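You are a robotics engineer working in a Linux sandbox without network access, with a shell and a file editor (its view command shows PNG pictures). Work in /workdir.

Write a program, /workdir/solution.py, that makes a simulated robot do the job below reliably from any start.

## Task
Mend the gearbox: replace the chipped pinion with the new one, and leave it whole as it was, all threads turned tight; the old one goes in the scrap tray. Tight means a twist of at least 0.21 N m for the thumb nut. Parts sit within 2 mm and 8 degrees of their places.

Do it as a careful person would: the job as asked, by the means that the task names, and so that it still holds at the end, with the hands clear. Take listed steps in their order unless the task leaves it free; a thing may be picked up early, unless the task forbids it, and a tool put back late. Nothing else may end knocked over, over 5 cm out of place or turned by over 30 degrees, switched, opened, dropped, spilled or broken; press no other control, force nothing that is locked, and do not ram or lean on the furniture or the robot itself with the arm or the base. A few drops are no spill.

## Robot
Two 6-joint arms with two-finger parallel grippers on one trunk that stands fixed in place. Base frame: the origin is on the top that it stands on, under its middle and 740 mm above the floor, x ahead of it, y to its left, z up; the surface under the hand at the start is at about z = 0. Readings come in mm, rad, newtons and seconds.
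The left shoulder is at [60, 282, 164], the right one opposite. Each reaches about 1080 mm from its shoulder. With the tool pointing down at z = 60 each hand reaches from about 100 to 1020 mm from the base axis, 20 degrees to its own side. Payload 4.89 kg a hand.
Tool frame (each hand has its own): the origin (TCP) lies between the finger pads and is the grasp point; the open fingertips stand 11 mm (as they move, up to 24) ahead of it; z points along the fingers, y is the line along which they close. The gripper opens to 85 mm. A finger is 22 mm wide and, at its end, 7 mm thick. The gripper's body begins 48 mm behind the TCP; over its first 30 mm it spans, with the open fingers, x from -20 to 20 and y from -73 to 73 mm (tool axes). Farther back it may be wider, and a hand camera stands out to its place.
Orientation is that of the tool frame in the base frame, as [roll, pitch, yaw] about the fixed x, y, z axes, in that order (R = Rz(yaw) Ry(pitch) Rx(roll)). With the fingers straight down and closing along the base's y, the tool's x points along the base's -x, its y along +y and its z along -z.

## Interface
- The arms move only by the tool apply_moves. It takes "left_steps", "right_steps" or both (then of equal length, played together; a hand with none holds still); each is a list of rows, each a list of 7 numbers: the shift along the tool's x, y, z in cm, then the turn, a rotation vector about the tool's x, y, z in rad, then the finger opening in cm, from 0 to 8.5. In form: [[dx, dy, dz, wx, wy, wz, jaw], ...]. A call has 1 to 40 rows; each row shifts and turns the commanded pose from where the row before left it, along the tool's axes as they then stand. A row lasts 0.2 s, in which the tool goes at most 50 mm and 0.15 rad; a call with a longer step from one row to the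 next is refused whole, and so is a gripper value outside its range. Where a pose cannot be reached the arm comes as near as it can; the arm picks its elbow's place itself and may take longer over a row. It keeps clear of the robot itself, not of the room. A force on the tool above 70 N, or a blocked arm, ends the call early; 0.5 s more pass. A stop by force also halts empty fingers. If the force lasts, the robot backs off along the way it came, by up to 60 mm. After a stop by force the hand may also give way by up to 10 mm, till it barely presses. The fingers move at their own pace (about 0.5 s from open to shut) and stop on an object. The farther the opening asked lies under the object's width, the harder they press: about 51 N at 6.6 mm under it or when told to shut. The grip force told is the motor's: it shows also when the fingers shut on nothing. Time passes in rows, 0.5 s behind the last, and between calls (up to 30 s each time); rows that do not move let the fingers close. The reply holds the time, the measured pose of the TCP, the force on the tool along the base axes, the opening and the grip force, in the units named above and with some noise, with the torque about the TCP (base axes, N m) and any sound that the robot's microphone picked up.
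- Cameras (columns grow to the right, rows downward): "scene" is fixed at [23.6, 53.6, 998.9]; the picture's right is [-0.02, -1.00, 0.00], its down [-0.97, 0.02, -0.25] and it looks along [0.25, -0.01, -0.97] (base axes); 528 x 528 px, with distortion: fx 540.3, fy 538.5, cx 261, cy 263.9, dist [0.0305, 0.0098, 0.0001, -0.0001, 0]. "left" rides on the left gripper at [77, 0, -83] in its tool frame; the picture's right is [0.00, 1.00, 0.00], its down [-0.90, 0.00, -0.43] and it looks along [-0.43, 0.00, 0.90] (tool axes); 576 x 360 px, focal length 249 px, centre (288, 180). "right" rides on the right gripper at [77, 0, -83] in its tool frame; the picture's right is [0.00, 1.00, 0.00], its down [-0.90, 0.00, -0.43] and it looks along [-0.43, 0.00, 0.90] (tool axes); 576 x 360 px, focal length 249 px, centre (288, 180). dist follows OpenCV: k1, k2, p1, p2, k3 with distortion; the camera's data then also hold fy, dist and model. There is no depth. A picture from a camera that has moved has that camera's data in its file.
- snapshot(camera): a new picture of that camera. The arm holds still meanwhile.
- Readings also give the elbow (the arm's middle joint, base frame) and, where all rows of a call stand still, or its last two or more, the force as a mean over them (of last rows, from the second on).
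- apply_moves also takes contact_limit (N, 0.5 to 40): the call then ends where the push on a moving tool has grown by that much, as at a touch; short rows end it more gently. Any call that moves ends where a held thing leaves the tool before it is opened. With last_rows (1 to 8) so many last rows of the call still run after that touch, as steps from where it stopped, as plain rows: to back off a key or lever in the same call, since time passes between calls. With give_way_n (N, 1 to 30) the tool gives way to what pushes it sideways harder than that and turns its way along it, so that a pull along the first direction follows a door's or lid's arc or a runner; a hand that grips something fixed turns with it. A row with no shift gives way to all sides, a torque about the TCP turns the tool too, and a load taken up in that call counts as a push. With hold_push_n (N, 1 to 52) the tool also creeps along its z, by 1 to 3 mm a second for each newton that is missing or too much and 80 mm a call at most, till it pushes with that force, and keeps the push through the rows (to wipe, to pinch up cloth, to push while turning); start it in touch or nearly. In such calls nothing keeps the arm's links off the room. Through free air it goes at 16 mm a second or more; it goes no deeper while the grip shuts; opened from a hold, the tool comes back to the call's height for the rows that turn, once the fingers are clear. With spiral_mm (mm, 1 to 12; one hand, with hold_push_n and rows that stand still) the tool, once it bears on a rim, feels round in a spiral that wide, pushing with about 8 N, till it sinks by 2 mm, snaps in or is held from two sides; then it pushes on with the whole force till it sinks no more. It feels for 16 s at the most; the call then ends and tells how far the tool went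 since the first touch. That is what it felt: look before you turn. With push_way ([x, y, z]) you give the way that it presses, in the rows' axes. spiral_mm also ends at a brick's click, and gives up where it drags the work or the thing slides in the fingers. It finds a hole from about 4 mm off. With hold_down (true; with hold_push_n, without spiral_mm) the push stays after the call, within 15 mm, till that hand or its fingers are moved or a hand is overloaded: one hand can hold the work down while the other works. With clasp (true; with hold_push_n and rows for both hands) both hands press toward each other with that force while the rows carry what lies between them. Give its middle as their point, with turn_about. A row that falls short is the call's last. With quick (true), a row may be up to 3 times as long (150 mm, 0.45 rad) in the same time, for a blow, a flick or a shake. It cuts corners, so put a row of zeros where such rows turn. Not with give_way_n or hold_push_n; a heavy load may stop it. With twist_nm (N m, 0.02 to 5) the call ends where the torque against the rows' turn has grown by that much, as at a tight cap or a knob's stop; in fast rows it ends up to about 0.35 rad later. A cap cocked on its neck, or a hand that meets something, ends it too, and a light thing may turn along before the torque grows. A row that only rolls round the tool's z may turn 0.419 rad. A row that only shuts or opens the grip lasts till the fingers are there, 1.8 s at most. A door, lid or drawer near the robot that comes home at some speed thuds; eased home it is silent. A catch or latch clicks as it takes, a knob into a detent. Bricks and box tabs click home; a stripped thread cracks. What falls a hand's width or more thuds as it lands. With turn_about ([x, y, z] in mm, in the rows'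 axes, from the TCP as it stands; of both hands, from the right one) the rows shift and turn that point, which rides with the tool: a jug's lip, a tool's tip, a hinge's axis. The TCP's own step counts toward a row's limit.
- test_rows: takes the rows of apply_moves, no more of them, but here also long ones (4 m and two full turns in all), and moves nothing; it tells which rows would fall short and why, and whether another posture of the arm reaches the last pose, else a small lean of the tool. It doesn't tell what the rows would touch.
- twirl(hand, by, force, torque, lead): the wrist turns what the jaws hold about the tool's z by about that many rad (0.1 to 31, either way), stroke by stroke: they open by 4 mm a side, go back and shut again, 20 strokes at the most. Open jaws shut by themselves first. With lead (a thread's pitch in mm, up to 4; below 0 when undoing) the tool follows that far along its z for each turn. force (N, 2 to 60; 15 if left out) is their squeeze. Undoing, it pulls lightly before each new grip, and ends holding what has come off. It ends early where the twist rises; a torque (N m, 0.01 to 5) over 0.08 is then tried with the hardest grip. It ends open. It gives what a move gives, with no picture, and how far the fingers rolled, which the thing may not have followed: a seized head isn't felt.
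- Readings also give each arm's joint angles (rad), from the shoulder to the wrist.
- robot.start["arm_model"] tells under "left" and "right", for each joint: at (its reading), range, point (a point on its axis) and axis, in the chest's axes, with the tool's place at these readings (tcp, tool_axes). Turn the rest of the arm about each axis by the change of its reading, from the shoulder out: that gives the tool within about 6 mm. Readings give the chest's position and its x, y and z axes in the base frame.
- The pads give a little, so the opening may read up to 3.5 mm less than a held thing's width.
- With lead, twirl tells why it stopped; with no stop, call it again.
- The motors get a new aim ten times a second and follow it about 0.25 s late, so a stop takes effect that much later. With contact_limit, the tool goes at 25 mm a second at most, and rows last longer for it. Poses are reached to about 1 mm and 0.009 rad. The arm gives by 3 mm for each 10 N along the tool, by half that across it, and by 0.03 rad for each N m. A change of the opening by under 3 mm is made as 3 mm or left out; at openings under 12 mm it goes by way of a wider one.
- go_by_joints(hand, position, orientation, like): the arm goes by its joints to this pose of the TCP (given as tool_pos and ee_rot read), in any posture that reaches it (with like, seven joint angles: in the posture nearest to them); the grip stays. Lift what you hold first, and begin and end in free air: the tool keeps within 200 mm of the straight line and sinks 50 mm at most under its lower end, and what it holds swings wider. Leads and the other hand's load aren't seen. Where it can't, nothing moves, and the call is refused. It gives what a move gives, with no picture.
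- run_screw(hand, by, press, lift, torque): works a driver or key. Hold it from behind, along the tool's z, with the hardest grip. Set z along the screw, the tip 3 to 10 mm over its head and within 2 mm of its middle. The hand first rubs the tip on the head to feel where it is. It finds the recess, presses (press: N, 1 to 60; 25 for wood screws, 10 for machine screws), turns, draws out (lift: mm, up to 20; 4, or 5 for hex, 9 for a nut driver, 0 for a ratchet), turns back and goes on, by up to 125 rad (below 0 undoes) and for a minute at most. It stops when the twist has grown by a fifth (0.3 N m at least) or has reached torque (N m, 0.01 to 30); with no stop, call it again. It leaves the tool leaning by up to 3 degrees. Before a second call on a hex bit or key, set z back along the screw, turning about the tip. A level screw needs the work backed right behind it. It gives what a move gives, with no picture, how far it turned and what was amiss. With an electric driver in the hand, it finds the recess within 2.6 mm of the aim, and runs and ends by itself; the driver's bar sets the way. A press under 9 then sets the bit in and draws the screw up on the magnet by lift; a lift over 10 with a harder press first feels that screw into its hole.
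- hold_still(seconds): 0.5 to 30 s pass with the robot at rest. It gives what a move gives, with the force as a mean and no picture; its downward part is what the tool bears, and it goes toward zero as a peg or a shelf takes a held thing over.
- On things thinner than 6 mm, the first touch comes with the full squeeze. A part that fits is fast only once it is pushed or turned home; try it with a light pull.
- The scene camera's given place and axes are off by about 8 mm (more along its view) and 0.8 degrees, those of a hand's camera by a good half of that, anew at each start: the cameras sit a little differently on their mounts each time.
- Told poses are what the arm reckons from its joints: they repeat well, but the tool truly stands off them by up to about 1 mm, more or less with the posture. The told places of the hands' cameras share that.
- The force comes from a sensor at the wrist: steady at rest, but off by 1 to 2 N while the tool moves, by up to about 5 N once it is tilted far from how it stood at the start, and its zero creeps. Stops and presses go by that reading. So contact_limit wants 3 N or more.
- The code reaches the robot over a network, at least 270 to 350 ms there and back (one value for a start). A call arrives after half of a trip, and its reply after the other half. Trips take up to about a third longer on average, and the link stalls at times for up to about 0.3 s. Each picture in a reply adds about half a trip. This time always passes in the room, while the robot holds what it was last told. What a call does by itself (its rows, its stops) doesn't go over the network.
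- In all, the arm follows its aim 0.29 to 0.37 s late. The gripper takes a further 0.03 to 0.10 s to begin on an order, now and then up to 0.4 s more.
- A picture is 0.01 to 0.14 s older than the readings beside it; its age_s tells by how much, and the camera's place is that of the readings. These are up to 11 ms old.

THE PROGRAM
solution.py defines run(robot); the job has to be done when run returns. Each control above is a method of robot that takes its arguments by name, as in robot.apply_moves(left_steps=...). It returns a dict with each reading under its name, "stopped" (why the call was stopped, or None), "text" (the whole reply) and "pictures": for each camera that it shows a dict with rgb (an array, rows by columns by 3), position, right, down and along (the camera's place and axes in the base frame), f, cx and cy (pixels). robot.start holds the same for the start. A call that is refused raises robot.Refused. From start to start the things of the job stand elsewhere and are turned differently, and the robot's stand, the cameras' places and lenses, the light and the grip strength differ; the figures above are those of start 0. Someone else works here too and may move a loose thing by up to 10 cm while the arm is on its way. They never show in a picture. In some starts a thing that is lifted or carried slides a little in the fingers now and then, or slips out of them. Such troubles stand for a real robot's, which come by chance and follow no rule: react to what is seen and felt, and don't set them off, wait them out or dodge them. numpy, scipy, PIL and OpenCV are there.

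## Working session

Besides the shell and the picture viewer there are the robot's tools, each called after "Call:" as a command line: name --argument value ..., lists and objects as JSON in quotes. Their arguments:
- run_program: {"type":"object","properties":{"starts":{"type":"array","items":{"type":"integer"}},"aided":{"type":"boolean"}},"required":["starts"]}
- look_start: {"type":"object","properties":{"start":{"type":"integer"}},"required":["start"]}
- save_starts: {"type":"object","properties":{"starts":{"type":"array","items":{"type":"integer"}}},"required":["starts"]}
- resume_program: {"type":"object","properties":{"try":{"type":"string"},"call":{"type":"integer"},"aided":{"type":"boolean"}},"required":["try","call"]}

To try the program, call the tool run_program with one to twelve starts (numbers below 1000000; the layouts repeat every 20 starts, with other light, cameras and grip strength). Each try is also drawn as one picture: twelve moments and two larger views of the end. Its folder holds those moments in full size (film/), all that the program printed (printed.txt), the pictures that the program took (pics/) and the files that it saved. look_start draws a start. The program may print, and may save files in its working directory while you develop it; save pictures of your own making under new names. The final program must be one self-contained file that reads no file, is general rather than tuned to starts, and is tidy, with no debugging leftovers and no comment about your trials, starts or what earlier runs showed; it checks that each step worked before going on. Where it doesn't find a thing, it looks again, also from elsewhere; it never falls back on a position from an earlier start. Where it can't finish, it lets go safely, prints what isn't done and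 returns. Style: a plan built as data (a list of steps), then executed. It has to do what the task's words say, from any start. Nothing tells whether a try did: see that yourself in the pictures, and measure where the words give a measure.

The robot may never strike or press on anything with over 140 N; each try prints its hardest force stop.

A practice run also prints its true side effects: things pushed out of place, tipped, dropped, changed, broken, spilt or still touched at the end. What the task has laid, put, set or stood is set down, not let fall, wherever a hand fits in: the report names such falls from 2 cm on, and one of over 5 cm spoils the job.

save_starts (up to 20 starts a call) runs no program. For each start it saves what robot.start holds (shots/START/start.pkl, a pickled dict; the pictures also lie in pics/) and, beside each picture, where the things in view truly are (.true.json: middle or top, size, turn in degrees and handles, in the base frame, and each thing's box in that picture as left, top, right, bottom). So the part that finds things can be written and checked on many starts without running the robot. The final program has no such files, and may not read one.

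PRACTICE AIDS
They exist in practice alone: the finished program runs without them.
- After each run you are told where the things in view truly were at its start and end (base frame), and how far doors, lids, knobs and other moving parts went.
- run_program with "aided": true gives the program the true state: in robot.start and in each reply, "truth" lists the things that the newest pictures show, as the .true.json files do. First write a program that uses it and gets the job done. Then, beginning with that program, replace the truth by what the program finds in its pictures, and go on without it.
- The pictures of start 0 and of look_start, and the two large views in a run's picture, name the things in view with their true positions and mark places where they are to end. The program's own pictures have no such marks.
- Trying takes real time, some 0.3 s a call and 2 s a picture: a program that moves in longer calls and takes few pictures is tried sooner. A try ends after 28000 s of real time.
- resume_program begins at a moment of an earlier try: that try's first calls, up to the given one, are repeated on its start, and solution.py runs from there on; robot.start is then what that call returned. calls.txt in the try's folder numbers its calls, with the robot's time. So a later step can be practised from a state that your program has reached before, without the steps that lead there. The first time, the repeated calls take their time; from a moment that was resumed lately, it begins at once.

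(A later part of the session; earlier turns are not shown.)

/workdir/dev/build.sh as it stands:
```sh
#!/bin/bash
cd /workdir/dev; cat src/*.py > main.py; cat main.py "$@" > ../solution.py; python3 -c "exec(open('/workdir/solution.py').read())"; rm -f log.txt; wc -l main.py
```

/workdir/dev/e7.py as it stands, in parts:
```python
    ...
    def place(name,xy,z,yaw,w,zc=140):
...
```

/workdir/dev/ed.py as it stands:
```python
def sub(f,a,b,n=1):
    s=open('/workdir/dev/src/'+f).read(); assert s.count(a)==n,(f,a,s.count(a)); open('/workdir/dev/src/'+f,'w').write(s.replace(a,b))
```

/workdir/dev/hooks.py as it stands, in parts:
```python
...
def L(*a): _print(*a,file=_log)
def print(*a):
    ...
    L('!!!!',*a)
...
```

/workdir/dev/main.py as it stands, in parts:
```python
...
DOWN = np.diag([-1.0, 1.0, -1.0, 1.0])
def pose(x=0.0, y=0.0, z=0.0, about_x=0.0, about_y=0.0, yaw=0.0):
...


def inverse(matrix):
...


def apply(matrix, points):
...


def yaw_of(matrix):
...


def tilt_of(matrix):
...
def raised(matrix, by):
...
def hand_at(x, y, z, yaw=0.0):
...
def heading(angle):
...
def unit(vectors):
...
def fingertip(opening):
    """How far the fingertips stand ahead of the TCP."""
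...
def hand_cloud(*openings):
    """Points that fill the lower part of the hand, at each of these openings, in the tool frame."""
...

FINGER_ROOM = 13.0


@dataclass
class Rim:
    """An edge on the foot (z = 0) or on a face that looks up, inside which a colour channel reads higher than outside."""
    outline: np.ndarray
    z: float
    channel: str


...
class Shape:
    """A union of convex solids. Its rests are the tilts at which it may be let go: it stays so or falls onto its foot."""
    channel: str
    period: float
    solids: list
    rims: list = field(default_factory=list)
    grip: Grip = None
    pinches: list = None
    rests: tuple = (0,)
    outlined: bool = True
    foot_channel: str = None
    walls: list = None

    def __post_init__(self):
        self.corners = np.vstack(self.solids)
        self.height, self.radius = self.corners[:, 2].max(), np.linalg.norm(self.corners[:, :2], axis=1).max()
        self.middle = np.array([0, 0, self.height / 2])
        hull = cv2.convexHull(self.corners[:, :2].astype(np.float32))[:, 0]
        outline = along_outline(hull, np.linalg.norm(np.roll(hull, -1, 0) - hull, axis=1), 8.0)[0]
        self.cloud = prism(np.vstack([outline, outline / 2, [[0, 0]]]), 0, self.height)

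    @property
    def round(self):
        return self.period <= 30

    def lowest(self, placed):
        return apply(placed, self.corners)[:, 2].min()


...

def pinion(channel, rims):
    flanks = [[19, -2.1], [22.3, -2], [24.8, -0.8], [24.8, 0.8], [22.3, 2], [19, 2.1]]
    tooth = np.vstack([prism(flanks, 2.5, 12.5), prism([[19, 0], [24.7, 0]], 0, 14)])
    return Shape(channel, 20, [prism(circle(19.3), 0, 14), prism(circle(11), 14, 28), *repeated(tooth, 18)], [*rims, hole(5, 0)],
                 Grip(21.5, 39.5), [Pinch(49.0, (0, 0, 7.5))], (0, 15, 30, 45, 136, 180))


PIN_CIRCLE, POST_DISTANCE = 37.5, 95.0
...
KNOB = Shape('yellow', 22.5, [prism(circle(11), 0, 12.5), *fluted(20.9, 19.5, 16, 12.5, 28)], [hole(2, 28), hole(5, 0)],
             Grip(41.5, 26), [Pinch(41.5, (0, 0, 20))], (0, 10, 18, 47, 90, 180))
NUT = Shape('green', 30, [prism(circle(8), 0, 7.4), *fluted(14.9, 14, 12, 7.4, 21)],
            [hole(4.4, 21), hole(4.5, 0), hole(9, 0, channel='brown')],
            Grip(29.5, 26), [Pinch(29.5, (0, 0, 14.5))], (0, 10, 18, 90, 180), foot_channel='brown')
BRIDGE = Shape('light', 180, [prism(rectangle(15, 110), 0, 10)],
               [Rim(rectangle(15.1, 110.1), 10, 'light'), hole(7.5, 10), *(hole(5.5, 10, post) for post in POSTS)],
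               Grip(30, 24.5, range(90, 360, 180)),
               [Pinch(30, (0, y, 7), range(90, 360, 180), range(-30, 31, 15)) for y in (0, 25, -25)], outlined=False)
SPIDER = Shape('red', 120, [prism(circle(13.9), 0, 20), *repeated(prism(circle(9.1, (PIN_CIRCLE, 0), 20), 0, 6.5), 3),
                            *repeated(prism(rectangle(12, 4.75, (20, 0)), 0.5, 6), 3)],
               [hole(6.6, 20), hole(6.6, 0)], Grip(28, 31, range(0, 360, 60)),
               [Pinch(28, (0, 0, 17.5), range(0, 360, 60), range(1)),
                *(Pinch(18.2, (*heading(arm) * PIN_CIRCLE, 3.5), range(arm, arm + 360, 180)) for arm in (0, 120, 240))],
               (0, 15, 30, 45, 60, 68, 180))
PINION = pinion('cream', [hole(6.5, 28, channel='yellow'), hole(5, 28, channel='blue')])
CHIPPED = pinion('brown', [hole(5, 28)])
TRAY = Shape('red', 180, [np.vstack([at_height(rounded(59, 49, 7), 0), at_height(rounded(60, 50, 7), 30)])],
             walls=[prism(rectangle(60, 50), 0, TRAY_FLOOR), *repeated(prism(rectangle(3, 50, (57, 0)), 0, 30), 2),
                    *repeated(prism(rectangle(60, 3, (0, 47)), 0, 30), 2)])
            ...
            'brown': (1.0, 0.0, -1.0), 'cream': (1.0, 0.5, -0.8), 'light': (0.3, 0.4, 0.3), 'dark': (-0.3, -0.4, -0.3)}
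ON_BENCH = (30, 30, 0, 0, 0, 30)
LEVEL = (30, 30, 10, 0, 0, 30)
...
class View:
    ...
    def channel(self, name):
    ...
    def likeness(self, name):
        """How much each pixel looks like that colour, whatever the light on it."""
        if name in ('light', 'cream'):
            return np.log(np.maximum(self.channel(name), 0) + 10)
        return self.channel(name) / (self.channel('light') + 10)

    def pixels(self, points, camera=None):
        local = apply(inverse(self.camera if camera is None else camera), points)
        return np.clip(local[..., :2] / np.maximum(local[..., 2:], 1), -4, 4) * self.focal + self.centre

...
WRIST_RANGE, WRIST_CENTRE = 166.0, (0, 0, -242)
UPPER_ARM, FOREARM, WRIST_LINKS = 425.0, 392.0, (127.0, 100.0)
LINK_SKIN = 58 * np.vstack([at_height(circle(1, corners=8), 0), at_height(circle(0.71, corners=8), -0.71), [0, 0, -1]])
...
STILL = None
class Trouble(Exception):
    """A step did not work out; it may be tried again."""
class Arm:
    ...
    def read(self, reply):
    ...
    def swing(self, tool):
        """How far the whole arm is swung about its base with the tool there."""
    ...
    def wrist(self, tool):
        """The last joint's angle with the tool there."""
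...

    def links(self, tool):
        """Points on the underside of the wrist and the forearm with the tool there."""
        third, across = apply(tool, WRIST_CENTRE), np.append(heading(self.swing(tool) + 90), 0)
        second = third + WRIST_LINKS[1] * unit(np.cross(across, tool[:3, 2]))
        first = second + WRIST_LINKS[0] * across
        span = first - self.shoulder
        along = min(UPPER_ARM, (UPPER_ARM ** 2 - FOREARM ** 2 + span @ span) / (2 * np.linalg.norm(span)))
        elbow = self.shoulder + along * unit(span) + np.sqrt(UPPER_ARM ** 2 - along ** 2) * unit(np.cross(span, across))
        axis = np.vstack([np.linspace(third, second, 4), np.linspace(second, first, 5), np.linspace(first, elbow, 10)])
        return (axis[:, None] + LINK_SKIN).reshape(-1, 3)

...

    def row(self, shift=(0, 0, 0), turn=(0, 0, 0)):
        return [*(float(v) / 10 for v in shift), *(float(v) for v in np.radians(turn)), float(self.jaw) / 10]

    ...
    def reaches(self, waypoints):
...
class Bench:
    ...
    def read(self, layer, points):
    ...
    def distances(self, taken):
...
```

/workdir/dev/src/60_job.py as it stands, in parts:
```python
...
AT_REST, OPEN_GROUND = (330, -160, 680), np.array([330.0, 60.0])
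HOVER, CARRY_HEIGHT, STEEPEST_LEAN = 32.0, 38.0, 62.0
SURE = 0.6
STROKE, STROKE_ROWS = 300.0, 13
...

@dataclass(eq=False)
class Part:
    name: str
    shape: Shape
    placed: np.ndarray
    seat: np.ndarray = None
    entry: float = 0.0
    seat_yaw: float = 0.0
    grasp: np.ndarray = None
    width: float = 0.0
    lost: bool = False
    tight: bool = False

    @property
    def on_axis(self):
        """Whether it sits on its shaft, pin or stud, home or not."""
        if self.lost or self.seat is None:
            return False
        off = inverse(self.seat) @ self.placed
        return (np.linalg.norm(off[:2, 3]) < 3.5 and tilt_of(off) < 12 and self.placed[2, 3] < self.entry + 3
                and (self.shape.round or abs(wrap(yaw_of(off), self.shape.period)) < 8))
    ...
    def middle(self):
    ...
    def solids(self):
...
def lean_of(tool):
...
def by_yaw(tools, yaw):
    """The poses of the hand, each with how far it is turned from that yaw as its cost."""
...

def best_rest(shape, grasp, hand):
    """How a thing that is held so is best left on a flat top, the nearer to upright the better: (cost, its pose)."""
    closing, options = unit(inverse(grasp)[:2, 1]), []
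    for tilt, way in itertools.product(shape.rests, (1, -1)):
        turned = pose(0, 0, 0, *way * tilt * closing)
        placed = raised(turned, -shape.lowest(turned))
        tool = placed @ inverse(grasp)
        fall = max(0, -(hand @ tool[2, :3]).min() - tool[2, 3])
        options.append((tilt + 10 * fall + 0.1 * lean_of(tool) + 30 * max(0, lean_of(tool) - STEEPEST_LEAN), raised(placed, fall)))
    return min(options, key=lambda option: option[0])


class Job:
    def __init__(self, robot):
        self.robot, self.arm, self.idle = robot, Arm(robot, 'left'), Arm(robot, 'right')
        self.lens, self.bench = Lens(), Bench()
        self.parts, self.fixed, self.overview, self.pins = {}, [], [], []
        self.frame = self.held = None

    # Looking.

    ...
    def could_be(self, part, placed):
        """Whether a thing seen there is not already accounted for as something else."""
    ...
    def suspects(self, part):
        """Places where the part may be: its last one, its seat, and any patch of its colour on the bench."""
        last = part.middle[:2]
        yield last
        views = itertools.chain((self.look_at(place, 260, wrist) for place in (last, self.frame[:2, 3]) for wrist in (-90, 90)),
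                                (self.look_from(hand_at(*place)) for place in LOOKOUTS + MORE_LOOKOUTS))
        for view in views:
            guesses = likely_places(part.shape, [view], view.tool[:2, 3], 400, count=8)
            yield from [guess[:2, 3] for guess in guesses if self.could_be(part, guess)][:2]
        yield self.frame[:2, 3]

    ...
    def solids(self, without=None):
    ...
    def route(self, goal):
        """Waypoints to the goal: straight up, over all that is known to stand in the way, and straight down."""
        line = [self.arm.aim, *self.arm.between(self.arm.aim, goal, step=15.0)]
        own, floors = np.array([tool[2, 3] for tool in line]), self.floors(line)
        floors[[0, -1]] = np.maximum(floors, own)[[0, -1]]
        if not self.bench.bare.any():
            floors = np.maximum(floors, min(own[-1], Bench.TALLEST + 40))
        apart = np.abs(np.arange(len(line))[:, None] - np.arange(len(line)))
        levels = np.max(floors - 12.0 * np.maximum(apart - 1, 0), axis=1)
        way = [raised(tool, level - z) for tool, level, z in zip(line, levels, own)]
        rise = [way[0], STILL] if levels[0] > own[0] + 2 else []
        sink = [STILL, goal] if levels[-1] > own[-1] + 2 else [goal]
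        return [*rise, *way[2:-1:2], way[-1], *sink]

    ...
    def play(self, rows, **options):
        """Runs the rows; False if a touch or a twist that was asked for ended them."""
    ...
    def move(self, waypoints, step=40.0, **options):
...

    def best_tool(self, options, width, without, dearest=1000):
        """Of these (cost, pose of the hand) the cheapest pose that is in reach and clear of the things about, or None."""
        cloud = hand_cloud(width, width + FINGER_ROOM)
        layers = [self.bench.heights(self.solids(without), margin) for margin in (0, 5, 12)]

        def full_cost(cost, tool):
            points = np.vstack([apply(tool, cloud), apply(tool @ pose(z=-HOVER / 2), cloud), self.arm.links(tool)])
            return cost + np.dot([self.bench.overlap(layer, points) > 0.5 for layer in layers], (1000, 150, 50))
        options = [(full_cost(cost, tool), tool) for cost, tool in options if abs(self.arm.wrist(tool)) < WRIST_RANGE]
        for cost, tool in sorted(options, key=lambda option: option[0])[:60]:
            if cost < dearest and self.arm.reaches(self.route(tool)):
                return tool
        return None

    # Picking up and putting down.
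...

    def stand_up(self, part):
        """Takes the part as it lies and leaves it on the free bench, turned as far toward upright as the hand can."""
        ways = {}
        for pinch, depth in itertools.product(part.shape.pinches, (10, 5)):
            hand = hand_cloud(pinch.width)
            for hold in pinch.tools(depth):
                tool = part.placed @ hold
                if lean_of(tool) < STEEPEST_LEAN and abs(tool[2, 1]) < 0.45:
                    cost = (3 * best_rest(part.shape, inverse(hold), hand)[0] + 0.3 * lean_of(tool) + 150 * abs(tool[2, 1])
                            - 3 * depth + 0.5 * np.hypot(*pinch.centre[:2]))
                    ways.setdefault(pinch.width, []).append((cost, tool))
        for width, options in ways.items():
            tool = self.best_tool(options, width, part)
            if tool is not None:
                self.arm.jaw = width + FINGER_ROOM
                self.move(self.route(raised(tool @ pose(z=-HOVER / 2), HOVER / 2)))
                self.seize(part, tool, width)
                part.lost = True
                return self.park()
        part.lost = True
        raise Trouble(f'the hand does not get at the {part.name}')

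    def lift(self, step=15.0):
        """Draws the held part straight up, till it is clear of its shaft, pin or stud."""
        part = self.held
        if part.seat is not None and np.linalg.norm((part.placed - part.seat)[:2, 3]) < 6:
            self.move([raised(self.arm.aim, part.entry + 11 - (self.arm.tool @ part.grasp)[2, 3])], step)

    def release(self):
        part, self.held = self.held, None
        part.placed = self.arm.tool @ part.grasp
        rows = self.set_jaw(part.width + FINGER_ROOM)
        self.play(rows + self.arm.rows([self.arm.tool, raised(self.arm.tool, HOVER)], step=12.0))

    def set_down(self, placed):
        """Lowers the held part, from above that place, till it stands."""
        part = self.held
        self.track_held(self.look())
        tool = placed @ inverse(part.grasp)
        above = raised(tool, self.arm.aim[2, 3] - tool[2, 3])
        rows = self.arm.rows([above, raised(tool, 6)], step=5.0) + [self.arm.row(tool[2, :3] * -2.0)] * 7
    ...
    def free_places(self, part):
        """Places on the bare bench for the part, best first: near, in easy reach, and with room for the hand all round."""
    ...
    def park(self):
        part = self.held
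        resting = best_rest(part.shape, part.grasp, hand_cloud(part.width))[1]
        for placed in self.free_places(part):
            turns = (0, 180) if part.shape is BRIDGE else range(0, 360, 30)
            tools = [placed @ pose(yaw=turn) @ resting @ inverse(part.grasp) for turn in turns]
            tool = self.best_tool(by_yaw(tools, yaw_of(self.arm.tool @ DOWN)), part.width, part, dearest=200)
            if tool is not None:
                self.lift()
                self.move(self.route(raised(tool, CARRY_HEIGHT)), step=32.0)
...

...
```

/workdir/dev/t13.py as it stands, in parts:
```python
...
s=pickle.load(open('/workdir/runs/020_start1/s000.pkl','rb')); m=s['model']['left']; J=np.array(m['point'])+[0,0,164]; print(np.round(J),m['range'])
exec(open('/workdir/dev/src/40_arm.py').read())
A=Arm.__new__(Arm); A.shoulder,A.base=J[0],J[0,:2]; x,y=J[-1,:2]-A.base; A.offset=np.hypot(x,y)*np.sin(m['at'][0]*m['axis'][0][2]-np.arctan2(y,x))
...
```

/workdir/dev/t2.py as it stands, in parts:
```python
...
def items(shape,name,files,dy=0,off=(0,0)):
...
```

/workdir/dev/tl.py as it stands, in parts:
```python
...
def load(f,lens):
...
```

```bash
cd /workdir/dev; cat > /tmp/edit.py <<'E'
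from ed import sub
import re
class F:
    def __init__(s,f): s.f='src/'+f; s.t=open(s.f).read()
    def between(s,a,b,new):
        assert s.t.count(a)==1,(a,s.t.count(a)); i=s.t.index(a); j=s.t.index(b,i); s.t=s.t[:i]+new+s.t[j:]; s.save()
    def rep(s,a,b,n=1):
        assert s.t.count(a)==n,(a,s.t.count(a)); s.t=s.t.replace(a,b); s.save()
    def save(s): open(s.f,'w').write(s.t)
E
cat /tmp/edit.py | sed 1,2d >> ed.py; python3 - <<'E'
from ed import *
f=F('20_shapes.py')
f.between('@dataclass\nclass Pinch','    channel: str\n    period','''@dataclass
class Pinch:
    """How a fallen thing can be taken: the width between the pads, points midway between them, and the hand's turns."""
    width: float
    centres: list
    yaws: range = range(0, 360, 15)
    pitches: range = range(-180, 180, 10)
    roll: float = 0.0

    def tools(self, depth):
        """The hand's poses with the fingertips so far past those points."""
        turns = [pose(yaw=yaw) @ pose(about_x=self.roll) @ pose(about_y=pitch) @ hand_at(0, 0, fingertip(self.width) - depth)
                 for yaw in self.yaws for pitch in self.pitches]
        return [pose(*centre) @ turn for centre in self.centres for turn in turns]


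@dataclass(eq=False)
class Shape:
    """A union of convex solids. Let go at under the first of its rests it falls onto its foot; at the other tilts it stays."""
''')
f.rep("    rests: tuple = (0,)\n","    rests: tuple = (10, 180)\n")
f.between("def pinion(channel","    flanks",'''def pinches(diameter, heights, length):
    """For a round thing: across its widest part at these heights, or else by its end faces."""
    return [Pinch(diameter, [(0, 0, z) for z in heights]), Pinch(length, [(0, 0, length / 2)], range(0, 360, 180), roll=90)]


def pinion(channel, rims):
''')
f.rep("[Pinch(49.0, (0, 0, 7.5))], (0, 15, 30, 45, 136, 180))","pinches(49, (7.5, 12), 28), (48, 136, 180))")
f.rep("[Pinch(41.5, (0, 0, 20))], (0, 10, 18, 47, 90, 180))","pinches(41.5, (13, 17, 21), 28), (18, 47, 90, 180))")
f.rep("[Pinch(29.5, (0, 0, 14.5))], (0, 10, 18, 90, 180), foot","pinches(29.5, (8, 12, 16), 21), (18, 90, 180), foot")
f.rep("[Pinch(30, (0, y, 7), range(90, 360, 180), range(-30, 31, 15)) for y in (0, 25, -25)], outlined","[Pinch(30, [(0, y, z) for y in (0, 25, -25, 50, -50) for z in (7, 11)], range(90, 360, 180), range(-30, 31, 10))],\n               outlined")
f.rep("""               [Pinch(28, (0, 0, 17.5), range(0, 360, 60), range(1)),
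                *(Pinch(18.2, (*heading(arm) * PIN_CIRCLE, 3.5), range(arm, arm + 360, 180)) for arm in (0, 120, 240))],
               (0, 15, 30, 45, 60, 68, 180))""","""               [Pinch(28, [(0, 0, 17.5)], range(0, 360, 60), range(1)),
                *(Pinch(18.2, [(*heading(arm) * PIN_CIRCLE, z) for z in (3, 7)], range(arm, arm + 360, 180)) for arm in (0, 120, 240))],
               (68, 180))""")
f.rep("FINGER_ROOM = 13.0\n\n\n","")
f=F('30_vision.py')
f.between("        if name in ('light', 'cream'):","    def pixels",'''        if name not in HUES:
            return np.log(np.maximum(self.channel(name), 0) + 10)
        along, across = np.moveaxis(self.rgb * self.lens.balance @ heading(np.array([0, 120, 240]) - HUES[name]), -1, 0)
        return (np.maximum(along - 2 * np.abs(across), 0) / (self.channel('light') + 10)).astype(np.float32)

''')
f.rep("ON_BENCH = ","HUES = {'red': 0, 'brown': 29, 'yellow': 46, 'green': 127}\nON_BENCH = ")
f=F('40_arm.py')
f.between("    def links(self, tool):","        span = first",'''    def wrist_joints(self, tool):
        """Where the wrist's three joints are with the tool there, from the forearm on, and the elbow's axis."""
        third, across = apply(tool, WRIST_CENTRE), np.append(heading(self.swing(tool) + 90), 0)
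        second = third + WRIST_LINKS[1] * unit(np.cross(across, tool[:3, 2]))
        return second + WRIST_LINKS[0] * across, second, third, across

    def suits(self, tool):
        """Whether the wrist and the elbow are within their ranges with the tool there."""
        span = np.linalg.norm(self.wrist_joints(tool)[0] - self.shoulder)
        return abs(self.wrist(tool)) < WRIST_RANGE and SPAN[0] < span < SPAN[1]

    def links(self, tool):
        """Points on the underside of the wrist and the forearm with the tool there."""
        first, second, third, across = self.wrist_joints(tool)
''')
f.rep("UPPER_ARM, FOREARM, WRIST_LINKS = 425.0, 392.0, (127.0, 100.0)","UPPER_ARM, FOREARM, WRIST_LINKS, SPAN = 425.0, 392.0, (127.0, 100.0), (160.0, 805.0)")
f.rep("    def row(self, shift",'''    def round_base(self, line):
        """The poses, those between the ends moved out from the arm's base where they come near it."""
        offsets = np.array([tool[:2, 3] for tool in line]) - self.base
        radii = np.linalg.norm(offsets, axis=1)
        stretches = np.maximum(0, min(radii[0], radii[-1], 300) / radii - 1)
        return [pose(*offset * stretch) @ tool for tool, offset, stretch in zip(line, offsets, stretches)]

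    def row(self, shift''')
f=F('60_job.py')
f.between("def best_rest(","class Job:",'''def best_rest(shape, grasp, hand):
    """How a thing that is held so is best left on a flat top, the nearer to upright the better: (cost, its pose)."""
    leans = np.arange(-STEEPEST_LEAN, STEEPEST_LEAN + 1)
    ups = np.array([np.sin(np.radians(leans)), 0 * leans, -np.cos(np.radians(leans))])
    tilts, stays = np.degrees(np.arccos(np.clip(grasp[:3, 2] @ ups, -1, 1))), np.array(shape.rests[1:])
    heights = -(apply(grasp, shape.corners) @ ups).min(0)
    falls = np.maximum(0, -(hand @ ups).min(0) - heights)
    costs = np.where(tilts < shape.rests[0], tilts, (stays + 6 * np.abs(tilts[:, None] - stays)).min(1))
    costs += 10 * falls + 0.1 * np.abs(leans)
    best = np.argmin(costs)
    placed = pose(z=heights[best] + falls[best], about_y=leans[best]) @ DOWN @ grasp
    return costs[best], pose(yaw=-yaw_of(placed)) @ pose(*-apply(placed, shape.middle)[:2]) @ placed


''')
f.rep("HOVER, CARRY_HEIGHT, STEEPEST_LEAN = 32.0, 38.0, 62.0","HOVER, CARRY_HEIGHT, STEEPEST_LEAN = 32.0, 38.0, 62.0\nFINGER_ROOM, LEAST_FINGER_ROOM = 13.0, 8.0")
f.rep("        line = [self.arm.aim, *self.arm.between(self.arm.aim, goal, step=15.0)]\n","        line = self.arm.round_base([self.arm.aim, *self.arm.between(self.arm.aim, goal, step=15.0)])\n")
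f.rep("""            yield from [guess[:2, 3] for guess in guesses if self.could_be(part, guess)][:2]
""","""            places = [guess[:2, 3] for guess in guesses if self.could_be(part, guess)]
            yield from [place for place in places if place[0] > 30 and 130 < np.linalg.norm(place - self.arm.base) < 880][:2]
""")
f.rep("def best_tool(self, options, width, without, dearest=1000):","def best_tool(self, options, width, without, room=FINGER_ROOM, dearest=1000):")
f.rep("hand_cloud(width, width + FINGER_ROOM)","hand_cloud(width, width + room)")
f.rep("for cost, tool in options if abs(self.arm.wrist(tool)) < WRIST_RANGE]","for cost, tool in options if self.arm.suits(tool)]")
f.rep("""        for cost, tool in sorted(options, key=lambda option: option[0])[:60]:
            if cost < dearest and self.arm.reaches(self.route(tool)):
                return tool
        return None
""","""        tools = [tool for cost, tool in sorted(options, key=lambda option: option[0]) if cost < dearest]
        return next((tool for tool in tools[:20] + tools[20:300:10] if self.arm.reaches(self.route(tool))), None)
""")
f.between("    def stand_up(self, part):","    def lift(",'''    def stand_up(self, part):
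        """Takes the part as it lies and leaves it on the free bench, turned as far toward upright as the hand can."""
        ways = {}
        for pinch, depth in itertools.product(part.shape.pinches, (10, 5)):
            hand = hand_cloud(pinch.width)
            for hold in pinch.tools(depth):
                tool = part.placed @ hold
                if lean_of(tool) < STEEPEST_LEAN and abs(tool[2, 1]) < 0.45:
                    cost = (3 * best_rest(part.shape, inverse(hold), hand)[0] + 0.3 * lean_of(tool) + 150 * abs(tool[2, 1])
                            + np.linalg.norm(apply(hold, [0, 0, fingertip(pinch.width) - 10]) - part.shape.middle) - 3 * depth)
                    ways.setdefault(pinch.width, []).append((cost, tool))
        part.lost = True
        for width, options in ways.items():
            tool = self.best_tool(options, width, part, LEAST_FINGER_ROOM)
            if tool is not None:
                self.arm.jaw = width + LEAST_FINGER_ROOM
                self.move(self.route(raised(tool @ pose(z=-HOVER / 2), HOVER / 2)))
                self.seize(part, tool, width)
                return self.park()
        self.drag_clear(part)

    def drag_clear(self, part):
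        """Presses the shut fingers on a part that they do not get round, and draws it toward open ground."""
        corners = apply(part.placed, part.shape.corners)
        top = corners[corners[:, 2] > corners[:, 2].max() - 1.5].mean(0)
        room = self.bench.distances(self.bench.heights(self.solids(without=part)) > corners[:, 2].min() + 5)
        ways = heading(np.arange(0, 360, 15))
        gaps = sum(np.minimum(self.bench.read(room, part.middle[:2] + step * ways), 60 + part.shape.radius) for step in (10, 25))
        way = np.append(ways[np.argmax(gaps + 5 * ways @ unit(OPEN_GROUND - top[:2]))], 0)
        options = [(abs(lean), pose(*top, yaw=yaw) @ pose(about_y=lean) @ hand_at(0, 0, fingertip(0)))
                   for yaw in range(0, 360, 15) for lean in (0, 15, -15, 30, -30)]
        tool = self.best_tool(options, 0.0, part, room=0.0)
        if tool is None:
            raise Trouble(f'the hand does not get at the {part.name}')
        self.arm.jaw = 0.0
        self.move(self.route(raised(tool, HOVER / 2)))
        self.move([raised(tool, 8), STILL, raised(tool, -4)], step=3.0, contact_limit=4)
        down = [float(share) for share in -tool[2, :3]]
        self.play([self.arm.row()] * 4 + [self.arm.row(2 * way @ tool[:3, :3])] * 12, hold_push_n=7, push_way=down)
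        self.move([raised(self.arm.tool, HOVER)], step=10.0)

''')
E
sed -i 's/^P_DROP,SEED=.*/P_DROP,SEED=0.45,0/' x3.py; python3 - <<'E'
s=open('/workdir/dev/hooks.py').read()
s+='''
_dc=Job.drag_clear
def _drag(self,part): L('!!!! drag',part.name); return _dc(self,part)
Job.drag_clear=_drag
'''
open('/workdir/dev/hooks.py','w').write(s)
E
./build.sh; cat > off.py <<'E'
# offline Job from a saved state, with a robot that reaches everything
exec(open('/workdir/dev/main.py').read())
import pickle,glob,time,sys
np.set_printoptions(suppress=True,precision=1,linewidth=200)
SHAPES={'knob':KNOB,'left nut':NUT,'right nut':NUT,'bridge':BRIDGE,'spider':SPIDER,'new pinion':PINION,'chipped pinion':CHIPPED,'tray':TRAY}
def desc(T): return '%.1f %.1f %.1f y%.1f t%.1f'%(*T[:3,3],yaw_of(T),tilt_of(T))
class Stop(Exception): pass
def job_at(run,n):
    f=[f for f in sorted(glob.glob(f'/workdir/runs/{run}/s[0-9]*.pkl')) if int(f[-7:-4])<=n][-1]; s=pickle.load(open(f,'rb'))
    class R: start={'arm_model':s['model'],'chest position':np.array([0,0,164.]),'text':''}
    for h in('left','right'): R.start.update({h+'_tool_pos':[330,100,200],h+'_ee_rot':[np.pi,0,np.pi],h+'_force':[0,0,0],h+'_gripper_width':85,h+'_finger_force':0})
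    j=Job(R); j.frame,j.fixed,j.pins=s['frame'],s['fixed'],s['pins']; j.bench.bare,j.bench.clutter=s['bare'],s['clutter'].astype(np.float32); j.lens.mount,j.lens.balance=s['mount'],s['balance']
    for k,p in s['parts'].items(): j.parts[k]=Part(shape=SHAPES.get(k,PINION),**p)
    j.arm.reaches=lambda w:True
    return j
def lying(S,c,tilt,way=0,spin=0):
    T=pose(yaw=way)@pose(about_y=tilt)@pose(yaw=spin); T=raised(T,-S.lowest(T)); return pose(*(np.array(c[:2])-apply(T,S.middle)[:2]))@T
def plan(j,p):
    out=[]; j.move=lambda *a,**k:True; j.play=lambda *a,**k:True
    def seize(part,tool,width): j.held,part.grasp,part.width=part,inverse(tool)@part.placed,width; j.arm.tool=j.arm.aim=tool; out.append('w%.0f lean%+.0f tip %s'%(width,lean_of(tool)*np.sign(tool[2,0]),apply(inverse(part.placed)@tool,[0,0,fingertip(width)])))
    def set_down(placed): t=placed@inverse(j.held.grasp); out.append('-> tilt %.0f lean%+.0f fall %.1f at %s'%(tilt_of(placed),lean_of(t)*np.sign(t[2,0]),j.held.shape.lowest(placed),placed[:2,3])); j.held=None
    j.seize,j.set_down=seize,set_down; j.drag_clear=lambda part:out.append('DRAG'); t0=time.time()
    try: j.stand_up(p)
    except Trouble as e: out.append(str(e)); j.held=None
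    return ' '.join(out)+' %.1fs'%(time.time()-t0)
E
cat > t14.py <<'E'
exec(open('/workdir/dev/off.py').read())
j=job_at('020_start6',147)
for name,tilts in [('left nut',(90,180)),('knob',(47,90,180)),('new pinion',(90,136,180)),('spider',(16,60,180)),('bridge',(0,))]:
    p=j.parts[name]; keep=p.placed
    for tilt in tilts:
        for way in (0,100,200):
            p.placed=lying(p.shape,(420,580) if name!='bridge' else (275,364),tilt,way+(70 if name=='bridge' else 0)); p.lost=False
            others={k:q for k,q in j.parts.items()}; j.parts={k:q for k,q in others.items() if q is p or q.placed[1,3]<300}
            print(name,tilt,way,plan(j,p)); j.parts=others
    p.placed=keep
E
python3 t14.py
```

```text
1420 main.py
left nut 90 0 w30 lean+50 tip [6.4 0.  8.3] -> tilt 0 lean-40 fall 0.0 at [415. 585.] 0.7s
left nut 90 100 w30 lean-20 tip [ 9.4 -0.  12.6] -> tilt 8 lean+62 fall 0.0 at [415.3 568.6] 0.8s
left nut 90 200 w30 lean-20 tip [ 9.4  0.  12.6] -> tilt 8 lean+62 fall -0.0 at [431.1 584.1] 0.7s
left nut 180 0 w30 lean+60 tip [ 4.3  0.  10.5] -> tilt 90 lean-30 fall -0.0 at [405.9 590.2] 1.9s
left nut 180 100 w30 lean+60 tip [-2.2  3.8 10.5] -> tilt 90 lean-30 fall 0.0 at [405.9 590.2] 2.0s
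left nut 180 200 w30 lean+60 tip [ 3.1  3.1 10.5] -> tilt 90 lean-30 fall 0.0 at [425.1 582.3] 2.0s
knob 47 0 w42 lean+37 tip [1.7 0.  3.2] -> tilt 0 lean-10 fall -0.0 at [415. 585.] 0.9s
knob 47 100 w42 lean+17 tip [ 5.  -0.   8.3] -> tilt 0 lean-30 fall 0.0 at [415. 570.] 0.9s
knob 47 200 w42 lean+17 tip [5.  0.  8.3] -> tilt 0 lean-30 fall 0.0 at [430. 585.] 0.8s
knob 90 0 w42 lean+60 tip [5.  0.  8.3] -> tilt 0 lean-30 fall 0.0 at [400. 585.] 0.7s
knob 90 100 w42 lean-20 tip [ 9.4 -0.  13.6] -> tilt 8 lean+62 fall 0.0 at [415.3 568.1] 0.7s
knob 90 200 w42 lean-20 tip [ 9.4  0.  13.6] -> tilt 8 lean+62 fall -0.0 at [431.5 583.7] 0.7s
knob 180 0 w42 lean+60 tip [ 8.7  0.  18. ] -> tilt 90 lean-30 fall -0.0 at [402.9 592. ] 2.0s
knob 180 100 w42 lean-40 tip [-6.4 -0.  20.7] -> tilt 90 lean+50 fall -0.0 at [402.9 592. ] 1.9s
knob 180 200 w42 lean-40 tip [-6.4  0.  20.7] -> tilt 90 lean+50 fall 0.0 at [402.9 592. ] 1.9s
new pinion 90 0 w49 lean+60 tip [5.  0.  3.3] -> tilt 5 lean-25 fall -0.0 at [398.8 585. ] 0.6s
new pinion 90 100 w49 lean-20 tip [ 9.4 -0.   8.6] -> tilt 8 lean+62 fall 0.0 at [415.3 568.1] 0.6s
new pinion 90 200 w49 lean-20 tip [9.4 0.  8.6] -> tilt 8 lean+62 fall 0.0 at [431.5 583.7] 0.5s
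new pinion 136 0 w49 lean-46 tip [10.  -0.   7.5] -> tilt 28 lean+62 fall 0.0 at [409.3 588.3] 0.7s
new pinion 136 100 w49 lean-44 tip [ 4.3 -2.5  8.4] -> tilt 38 lean+62 fall 0.0 at [420.5 563.4] 0.8s
new pinion 136 200 w49 lean-44 tip [ 4.3 -2.5  8.4] -> tilt 38 lean+62 fall 0.0 at [436.6 579.5] 0.6s
new pinion 180 0 w49 lean+0 tip [ 0.  0. 22.] -> tilt 136 lean-44 fall -0.0 at [406.6 589.9] 1.4s
new pinion 180 100 w49 lean+0 tip [-0.  0. 22.] -> tilt 136 lean-44 fall 0.0 at [415.  575.3] 1.3s
new pinion 180 200 w49 lean+0 tip [ 0. -0. 22.] -> tilt 136 lean-44 fall 0.0 at [424.7 585. ] 1.3s
spider 16 0 w28 lean+16 tip [-0.   0.   7.5] -> tilt 0 lean+0 fall 0.0 at [415. 585.] 0.3s
spider 16 100 w28 lean+16 tip [ 0.  -0.   7.5] -> tilt 0 lean+0 fall -0.0 at [415. 570.] 0.3s
spider 16 200 w28 lean+16 tip [ 0.  -0.   7.5] -> tilt 0 lean+0 fall 0.0 at [430. 585.] 0.3s
spider 60 0 w28 lean+60 tip [-0.   0.   7.5] -> tilt 0 lean-0 fall 0.0 at [415. 585.] 0.2s
spider 60 100 w18 lean-20 tip [40.7 -0.   3.2] -> tilt 4 lean+44 fall 0.0 at [414.9 570.7] 0.3s
spider 60 200 w18 lean-20 tip [40.7  0.   3.2] -> tilt 4 lean+44 fall 0.0 at [429.3 584.8] 0.3s
spider 180 0 w18 lean+0 tip [37.5  0.  17. ] -> tilt 180 lean+0 fall 0.0 at [415. 585.] 0.4s
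spider 180 100 w18 lean+60 tip [-14.4  25.    8. ] -> tilt 58 lean-62 fall 0.0 at [422.3 580.8] 0.5s
spider 180 200 w18 lean+60 tip [-14.4  25.    8. ] -> tilt 58 lean-62 fall 0.0 at [407.7 589.2] 0.5s
bridge 0 0 w30 lean-10 tip [-0.   0.9  2.1] -> tilt 0 lean-10 fall -0.0 at [400. 420.] 0.4s
bridge 0 100 w30 lean-30 tip [-0.   2.5  6.7] -> tilt 0 lean-30 fall -0.0 at [400. 450.] 0.4s
bridge 0 200 w30 lean+10 tip [-0.  -0.9  2.1] -> tilt 0 lean+10 fall -0.0 at [400. 420.] 0.4s
```

```bash
cd /workdir/dev; python3 - <<'E'
from ed import *
f=F('60_job.py')
f.rep("""            tool = self.best_tool(by_yaw(tools, yaw_of(self.arm.tool @ DOWN)), part.width, part, dearest=200)
""","""            tool = self.best_tool(by_yaw(tools, yaw), part.width, part, dearest=200)
""")
f.rep("""        for placed in self.free_places(part):
            turns = (0, 180)""","""        yaw = yaw_of(self.arm.tool @ DOWN) + (45 if tilt_of(resting) > part.shape.rests[0] else 0)
        for placed in self.free_places(part):
            turns = (0, 180)""")
E
./build.sh hooks.py x3.py
```

```text
1421 main.py
```

Call:
run_program --starts '[1,3,4,5,6,8]' --aided true

```text
start 1: the program ran to its end; ended at 1337 s after 593 calls; force stops 0; side effects: none; picture: runs/021_start1/film.png
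truly, at the start (base frame, mm): ring gear middle [200.0, 120.0, 25.0], turned -90.0 degrees; sun gear middle [200.0, 120.0, 49.0], turned -90.0 degrees; pinion middle [172.0, -82.0, 14.0], turned 166.0 degrees; pinion middle [238.0, 120.0, 30.0], turned 10.0 degrees; pinion middle [181.0, 152.0, 30.0], turned 130.0 degrees; pin spider middle [209.0, 120.0, 54.0], turned -90.0 degrees; bearing bridge middle [200.0, 120.0, 71.0], turned -90.0 degrees; thumb nut middle [200.0, 215.0, 87.0], turned -90.0 degrees; thumb nut middle [200.0, 25.0, 87.0], turned -90.0 degrees; drive knob middle [200.0, 120.0, 94.0], turned -90.0 degrees; chipped pinion middle [181.0, 88.0, 30.0], turned -110.0 degrees; scrap tray top [157.0, -209.0, 4.0], turned -125.0 degrees; shim carton middle [610.0, 450.0, 22.0], turned -96.0 degrees; seal carton middle [610.0, 565.0, 26.0], turned -91.0 degrees; bearing carton middle [610.0, 680.0, 30.0], turned -86.0 degrees; gearbox leaflet middle [471.0, 142.0, 133.0], turned -92.0 degrees
truly, at the end (base frame, mm): ring gear middle [200.0, 120.0, 25.0], turned -90.0 degrees; sun gear middle [200.0, 120.0, 49.0], turned -89.0 degrees; pinion middle [181.0, -73.0, 14.0], turned -169.0 degrees; pinion middle [238.0, 120.0, 30.0], turned 10.0 degrees; pinion middle [181.0, 152.0, 30.0], turned 130.0 degrees; pin spider middle [395.0, -165.0, 10.0], turned -90.0 degrees; bearing bridge middle [355.0, 570.0, 5.0], turned -3.0 degrees; thumb nut middle [385.0, 479.0, 11.0], turned -150.0 degrees; thumb nut middle [255.0, -61.0, 11.0], turned -128.0 degrees; drive knob middle [280.0, -120.0, 14.0], turned -46.0 degrees; chipped pinion middle [157.0, -209.0, 18.0], turned -169.0 degrees; scrap tray top [157.0, -209.0, 4.0], turned -125.0 degrees;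 gearbox leaflet middle [487.0, 137.0, 133.0], turned -96.0 degrees; scrap tray middle [157.0, -209.0, 15.0], turned -125.0 degrees
[908] Could not put the new pinion in: the new pinion is not to be seen.
[1127] Could not put the new pinion in: the new pinion is not to be seen.
[1329] Could not put the new pinion in: the new pinion is not to be seen.
[1336] Not done: put the new pinion in; put the spider back; put the bridge back; screw the left nut on; turn the left nut tight; screw the right nut on; turn the right nut tight; put the knob back; press the knob home; take the hand away.

start 3: the program ran to its end; ended at 1305 s after 513 calls; force stops 0; side effects: none; picture: runs/021_start3/film.png
truly, at the start (base frame, mm): ring gear middle [300.0, 120.0, 25.0], turned -90.0 degrees; sun gear middle [300.0, 120.0, 49.0], turned -90.0 degrees; pinion middle [206.0, -92.0, 14.0], turned 23.0 degrees; pinion middle [338.0, 120.0, 30.0], turned 10.0 degrees; pinion middle [281.0, 152.0, 30.0], turned 130.0 degrees; pin spider middle [309.0, 120.0, 54.0], turned -90.0 degrees; bearing bridge middle [300.0, 120.0, 71.0], turned -90.0 degrees; thumb nut middle [300.0, 215.0, 87.0], turned -90.0 degrees; thumb nut middle [300.0, 25.0, 87.0], turned -90.0 degrees; drive knob middle [300.0, 120.0, 94.0], turned -90.0 degrees; chipped pinion middle [281.0, 87.0, 30.0], turned -110.0 degrees; scrap tray top [336.0, -195.0, 4.0], turned -39.0 degrees; gearbox leaflet middle [552.0, 24.0, 133.0], turned -93.0 degrees; circlip carton middle [710.0, -210.0, 30.0], turned -86.0 degrees; scrap tray middle [336.0, -195.0, 15.0], turned -39.0 degrees; grease carton middle [710.0, -325.0, 26.0], turned -91.0 degrees
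truly, at the end (base frame, mm): ring gear middle [300.0, 120.0, 25.0], turned -90.0 degrees; sun gear middle [300.0, 120.0, 49.0], turned -90.0 degrees; pinion middle [216.0, -124.0, 14.0], turned 169.0 degrees; pinion middle [337.0, 120.0, 30.0], turned 10.0 degrees; pinion middle [281.0, 152.0, 30.0], turned 130.0 degrees; pin spider middle [364.0, 569.0, 10.0], turned -90.0 degrees; bearing bridge middle [504.0, 419.0, 5.0], turned -60.0 degrees; thumb nut middle [400.0, 420.0, 11.0], turned -150.0 degrees; thumb nut middle [294.0, -61.0, 11.0], turned 129.0 degrees; drive knob middle [384.0, 333.0, 16.0], turned -77.0 degrees; chipped pinion middle [338.0, -197.0, 18.0], turned -171.0 degrees; scrap tray top [339.0, -197.0, 4.0], turned -41.0 degrees; gearbox leaflet middle [552.0, 24.0, 133.0], turned -93.0 degrees; scrap tray middle [339.0, -197.0, 15.0], turned -41.0 degrees
[801] Could not put the new pinion in: the new pinion is not to be seen.
[1045] Could not put the new pinion in: the new pinion is not to be seen.
[1297] Could not put the new pinion in: the new pinion is not to be seen.
[1304] Not done: put the new pinion in; put the spider back; put the bridge back; screw the left nut on; turn the left nut tight; screw the right nut on; turn the right nut tight; put the knob back; press the knob home; take the hand away.

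start 4: the program ran to its end; ended at 816 s after 322 calls; force stops 0; side effects: none; picture: runs/021_start4/film.png
truly, at the start (base frame, mm): ring gear middle [300.0, 120.0, 25.0], turned -90.0 degrees; sun gear middle [300.0, 120.0, 49.0], turned -90.0 degrees; pinion middle [225.0, -59.0, 14.0], turned 123.0 degrees; pinion middle [338.0, 120.0, 30.0], turned 10.0 degrees; pinion middle [281.0, 152.0, 30.0], turned 130.0 degrees; pin spider middle [309.0, 120.0, 54.0], turned -90.0 degrees; bearing bridge middle [300.0, 120.0, 71.0], turned -90.0 degrees; thumb nut middle [300.0, 215.0, 87.0], turned -90.0 degrees; thumb nut middle [300.0, 25.0, 87.0], turned -90.0 degrees; drive knob middle [300.0, 120.0, 94.0], turned -90.0 degrees; chipped pinion middle [281.0, 88.0, 30.0], turned -110.0 degrees; scrap tray top [271.0, -173.0, 4.0], turned 86.0 degrees; gearbox leaflet middle [611.0, 109.0, 133.0], turned -103.0 degrees; circlip carton middle [710.0, -210.0, 30.0], turned -86.0 degrees; shim carton middle [710.0, 450.0, 22.0], turned -96.0 degrees; grease carton middle [710.0, -325.0, 26.0], turned -91.0 degrees
truly, at the end (base frame, mm): ring gear middle [300.0, 120.0, 25.0], turned -90.0 degrees; sun gear middle [300.0, 120.0, 49.0], turned -89.0 degrees; pinion middle [281.0, 87.0, 30.0], turned 170.0 degrees; pinion middle [338.0, 120.0, 30.0], turned 10.0 degrees; pinion middle [281.0, 152.0, 30.0], turned 130.0 degrees; pin spider middle [309.0, 120.0, 54.0], turned -90.0 degrees; bearing bridge middle [300.0, 121.0, 71.0], turned -90.0 degrees; thumb nut middle [300.0, 215.0, 87.0], turned 128.0 degrees; thumb nut middle [300.0, 25.0, 87.0], turned -37.0 degrees; drive knob middle [300.0, 120.0, 94.0], turned -90.0 degrees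; chipped pinion middle [272.0, -174.0, 18.0], turned -20.0 degrees; scrap tray top [271.0, -173.0, 4.0], turned 86.0 degrees; gearbox leaflet middle [611.0, 109.0, 133.0], turned -103.0 degrees; scrap tray middle [271.0, -173.0, 15.0], turned 86.0 degrees
[816] The gearbox is mended.

start 5: the program ran to its end; ended at 611 s after 282 calls; force stops 0; side effects: none; picture: runs/021_start5/film.png
truly, at the start (base frame, mm): ring gear middle [300.0, 120.0, 25.0], turned -90.0 degrees; sun gear middle [300.0, 120.0, 49.0], turned -90.0 degrees; pinion middle [338.0, 120.0, 30.0], turned 10.0 degrees; pinion middle [281.0, 152.0, 30.0], turned 130.0 degrees; pin spider middle [309.0, 120.0, 54.0], turned -90.0 degrees; bearing bridge middle [300.0, 120.0, 71.0], turned -90.0 degrees; thumb nut middle [300.0, 215.0, 87.0], turned -90.0 degrees; thumb nut middle [300.0, 25.0, 87.0], turned -90.0 degrees; drive knob middle [300.0, 120.0, 94.0], turned -90.0 degrees; chipped pinion middle [281.0, 88.0, 30.0], turned -110.0 degrees; gearbox leaflet middle [566.0, 124.0, 133.0], turned -87.0 degrees; circlip carton middle [710.0, -210.0, 30.0], turned -86.0 degrees
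truly, at the end (base frame, mm): ring gear middle [300.0, 120.0, 25.0], turned -90.0 degrees; sun gear middle [300.0, 120.0, 49.0], turned -89.0 degrees; pinion middle [219.0, -68.0, 14.0], turned -150.0 degrees; pinion middle [338.0, 120.0, 30.0], turned 10.0 degrees; pinion middle [281.0, 152.0, 30.0], turned 130.0 degrees; pin spider middle [309.0, 120.0, 54.0], turned -90.0 degrees; bearing bridge middle [300.0, 120.0, 71.0], turned -90.0 degrees; thumb nut middle [300.0, 215.0, 87.0], turned -90.0 degrees; thumb nut middle [300.0, 25.0, 87.0], turned -90.0 degrees; drive knob middle [411.0, -516.0, 21.0], turned -5.0 degrees; chipped pinion middle [281.0, 87.0, 30.0], turned -110.0 degrees; scrap tray top [211.0, -214.0, 4.0], turned -86.0 degrees; gearbox leaflet middle [566.0, 124.0, 133.0], turned -87.0 degrees; scrap tray middle [211.0, -214.0, 15.0], turned -86.0 degrees
[235] Could not pull the knob off: the knob is not to be seen.
[422] Could not pull the knob off: the knob is not to be seen.
[608] Could not pull the knob off: the knob is not to be seen.
[611] Not done: pull the knob off; undo the left nut; undo the right nut; lift the bridge off; find the pins; lift the spider off; find the chipped pinion; put the chipped pinion in the scrap tray; put the new pinion in; put the spider back; put the bridge back; screw the left nut on; turn the left nut tight; screw the right nut on; turn the right nut tight; put the knob back; press the knob home; take the hand away.

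start 6: the program ran to its end; ended at 1233 s after 473 calls; force stops 0; side effects: none; picture: runs/021_start6/film.png
truly, at the start (base frame, mm): ring gear middle [300.0, 120.0, 25.0], turned -90.0 degrees; sun gear middle [300.0, 120.0, 49.0], turned -90.0 degrees; pinion middle [213.0, -76.0, 14.0], turned -125.0 degrees; pinion middle [338.0, 120.0, 30.0], turned 10.0 degrees; pinion middle [281.0, 152.0, 30.0], turned 130.0 degrees; pin spider middle [309.0, 120.0, 54.0], turned -90.0 degrees; bearing bridge middle [300.0, 120.0, 71.0], turned -90.0 degrees; thumb nut middle [300.0, 215.0, 87.0], turned -90.0 degrees; thumb nut middle [300.0, 25.0, 87.0], turned -90.0 degrees; drive knob middle [300.0, 120.0, 94.0], turned -90.0 degrees; chipped pinion middle [281.0, 87.0, 30.0], turned -110.0 degrees; scrap tray top [323.0, -125.0, 4.0], turned -97.0 degrees; gearbox leaflet middle [531.0, 79.0, 133.0], turned -90.0 degrees; shim carton middle [710.0, 450.0, 22.0], turned -96.0 degrees; circlip carton middle [710.0, -210.0, 30.0], turned -86.0 degrees; seal carton middle [710.0, 565.0, 26.0], turned -91.0 degrees
truly, at the end (base frame, mm): ring gear middle [301.0, 119.0, 25.0], turned -89.0 degrees; sun gear middle [300.0, 120.0, 49.0], turned -94.0 degrees; pinion middle [282.0, 87.0, 30.0], turned -46.0 degrees; pinion middle [338.0, 120.0, 30.0], turned 11.0 degrees; pinion middle [282.0, 152.0, 30.0], turned 132.0 degrees; pin spider middle [310.0, 120.0, 54.0], turned -90.0 degrees; bearing bridge middle [300.0, 120.0, 71.0], turned -90.0 degrees; thumb nut middle [300.0, 215.0, 87.0], turned 106.0 degrees; thumb nut middle [300.0, 25.0, 87.0], turned -85.0 degrees; drive knob middle [300.0, 120.0, 94.0], turned 68.0 degrees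; chipped pinion middle [323.0, -120.0, 18.0], turned -162.0 degrees; scrap tray top [323.0, -125.0, 4.0], turned -97.0 degrees; gearbox leaflet middle [531.0, 79.0, 133.0], turned -90.0 degrees; scrap tray middle [323.0, -125.0, 15.0], turned -97.0 degrees
[1232] The gearbox is mended.

start 8: the program ran to its end; ended at 1242 s after 459 calls; force stops 0; side effects: gear nut is still touched; picture: runs/021_start8/film.png
truly, at the start (base frame, mm): ring gear middle [250.0, 70.0, 25.0], turned -90.0 degrees; sun gear middle [250.0, 70.0, 49.0], turned -90.0 degrees; pinion middle [145.0, -109.0, 14.0], turned 61.0 degrees; pinion middle [288.0, 70.0, 30.0], turned 10.0 degrees; pinion middle [231.0, 102.0, 30.0], turned 130.0 degrees; pin spider middle [259.0, 70.0, 54.0], turned -90.0 degrees; bearing bridge middle [250.0, 70.0, 71.0], turned -90.0 degrees; thumb nut middle [250.0, 165.0, 87.0], turned -90.0 degrees; thumb nut middle [250.0, -25.0, 87.0], turned -90.0 degrees; drive knob middle [250.0, 70.0, 94.0], turned -90.0 degrees; chipped pinion middle [231.0, 37.0, 30.0], turned -110.0 degrees; scrap tray top [260.0, -220.0, 4.0], turned -175.0 degrees; gearbox leaflet middle [484.0, 33.0, 133.0], turned -83.0 degrees; circlip carton middle [660.0, -260.0, 30.0], turned -86.0 degrees; shim carton middle [660.0, 400.0, 22.0], turned -96.0 degrees; grease carton middle [660.0, -375.0, 26.0], turned -91.0 degrees
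truly, at the end (base frame, mm): ring gear middle [250.0, 70.0, 25.0], turned -90.0 degrees; sun gear middle [250.0, 70.0, 49.0], turned -90.0 degrees; pinion middle [145.0, -109.0, 14.0], turned 61.0 degrees; pinion middle [288.0, 70.0, 30.0], turned 10.0 degrees; pinion middle [231.0, 102.0, 30.0], turned 130.0 degrees; pin spider middle [259.0, 70.0, 54.0], turned -90.0 degrees; bearing bridge middle [250.0, 70.0, 71.0], turned -90.0 degrees; thumb nut middle [475.0, 376.0, 11.0], turned -146.0 degrees; thumb nut middle [251.0, 71.0, 125.0], turned 151.0 degrees; drive knob middle [385.0, 359.0, 14.0], turned -90.0 degrees; chipped pinion middle [231.0, 37.0, 30.0], turned -110.0 degrees; scrap tray top [260.0, -223.0, 4.0], turned -175.0 degrees; gearbox leaflet middle [484.0, 33.0, 133.0], turned -83.0 degrees; scrap tray middle [260.0, -223.0, 15.0], turned -175.0 degrees
[309] Could not undo the right nut: there is no room for the right nut.
[309] Could not clear the hand: there is no room for the right nut.
[755] Could not undo the right nut: the right nut is not to be seen.
[755] Could not clear the hand: there is no room for the right nut.
[1233] Could not undo the right nut: the right nut is not to be seen.
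[1233] Could not clear the hand: there is no room for the right nut.
[1233] Not done: undo the right nut; lift the bridge off; find the pins; lift the spider off; find the chipped pinion; put the chipped pinion in the scrap tray; put the new pinion in; put the spider back; put the bridge back; screw the left nut on; turn the left nut tight; screw the right nut on; turn the right nut tight; put the knob back; press the knob home; take the hand away.
```

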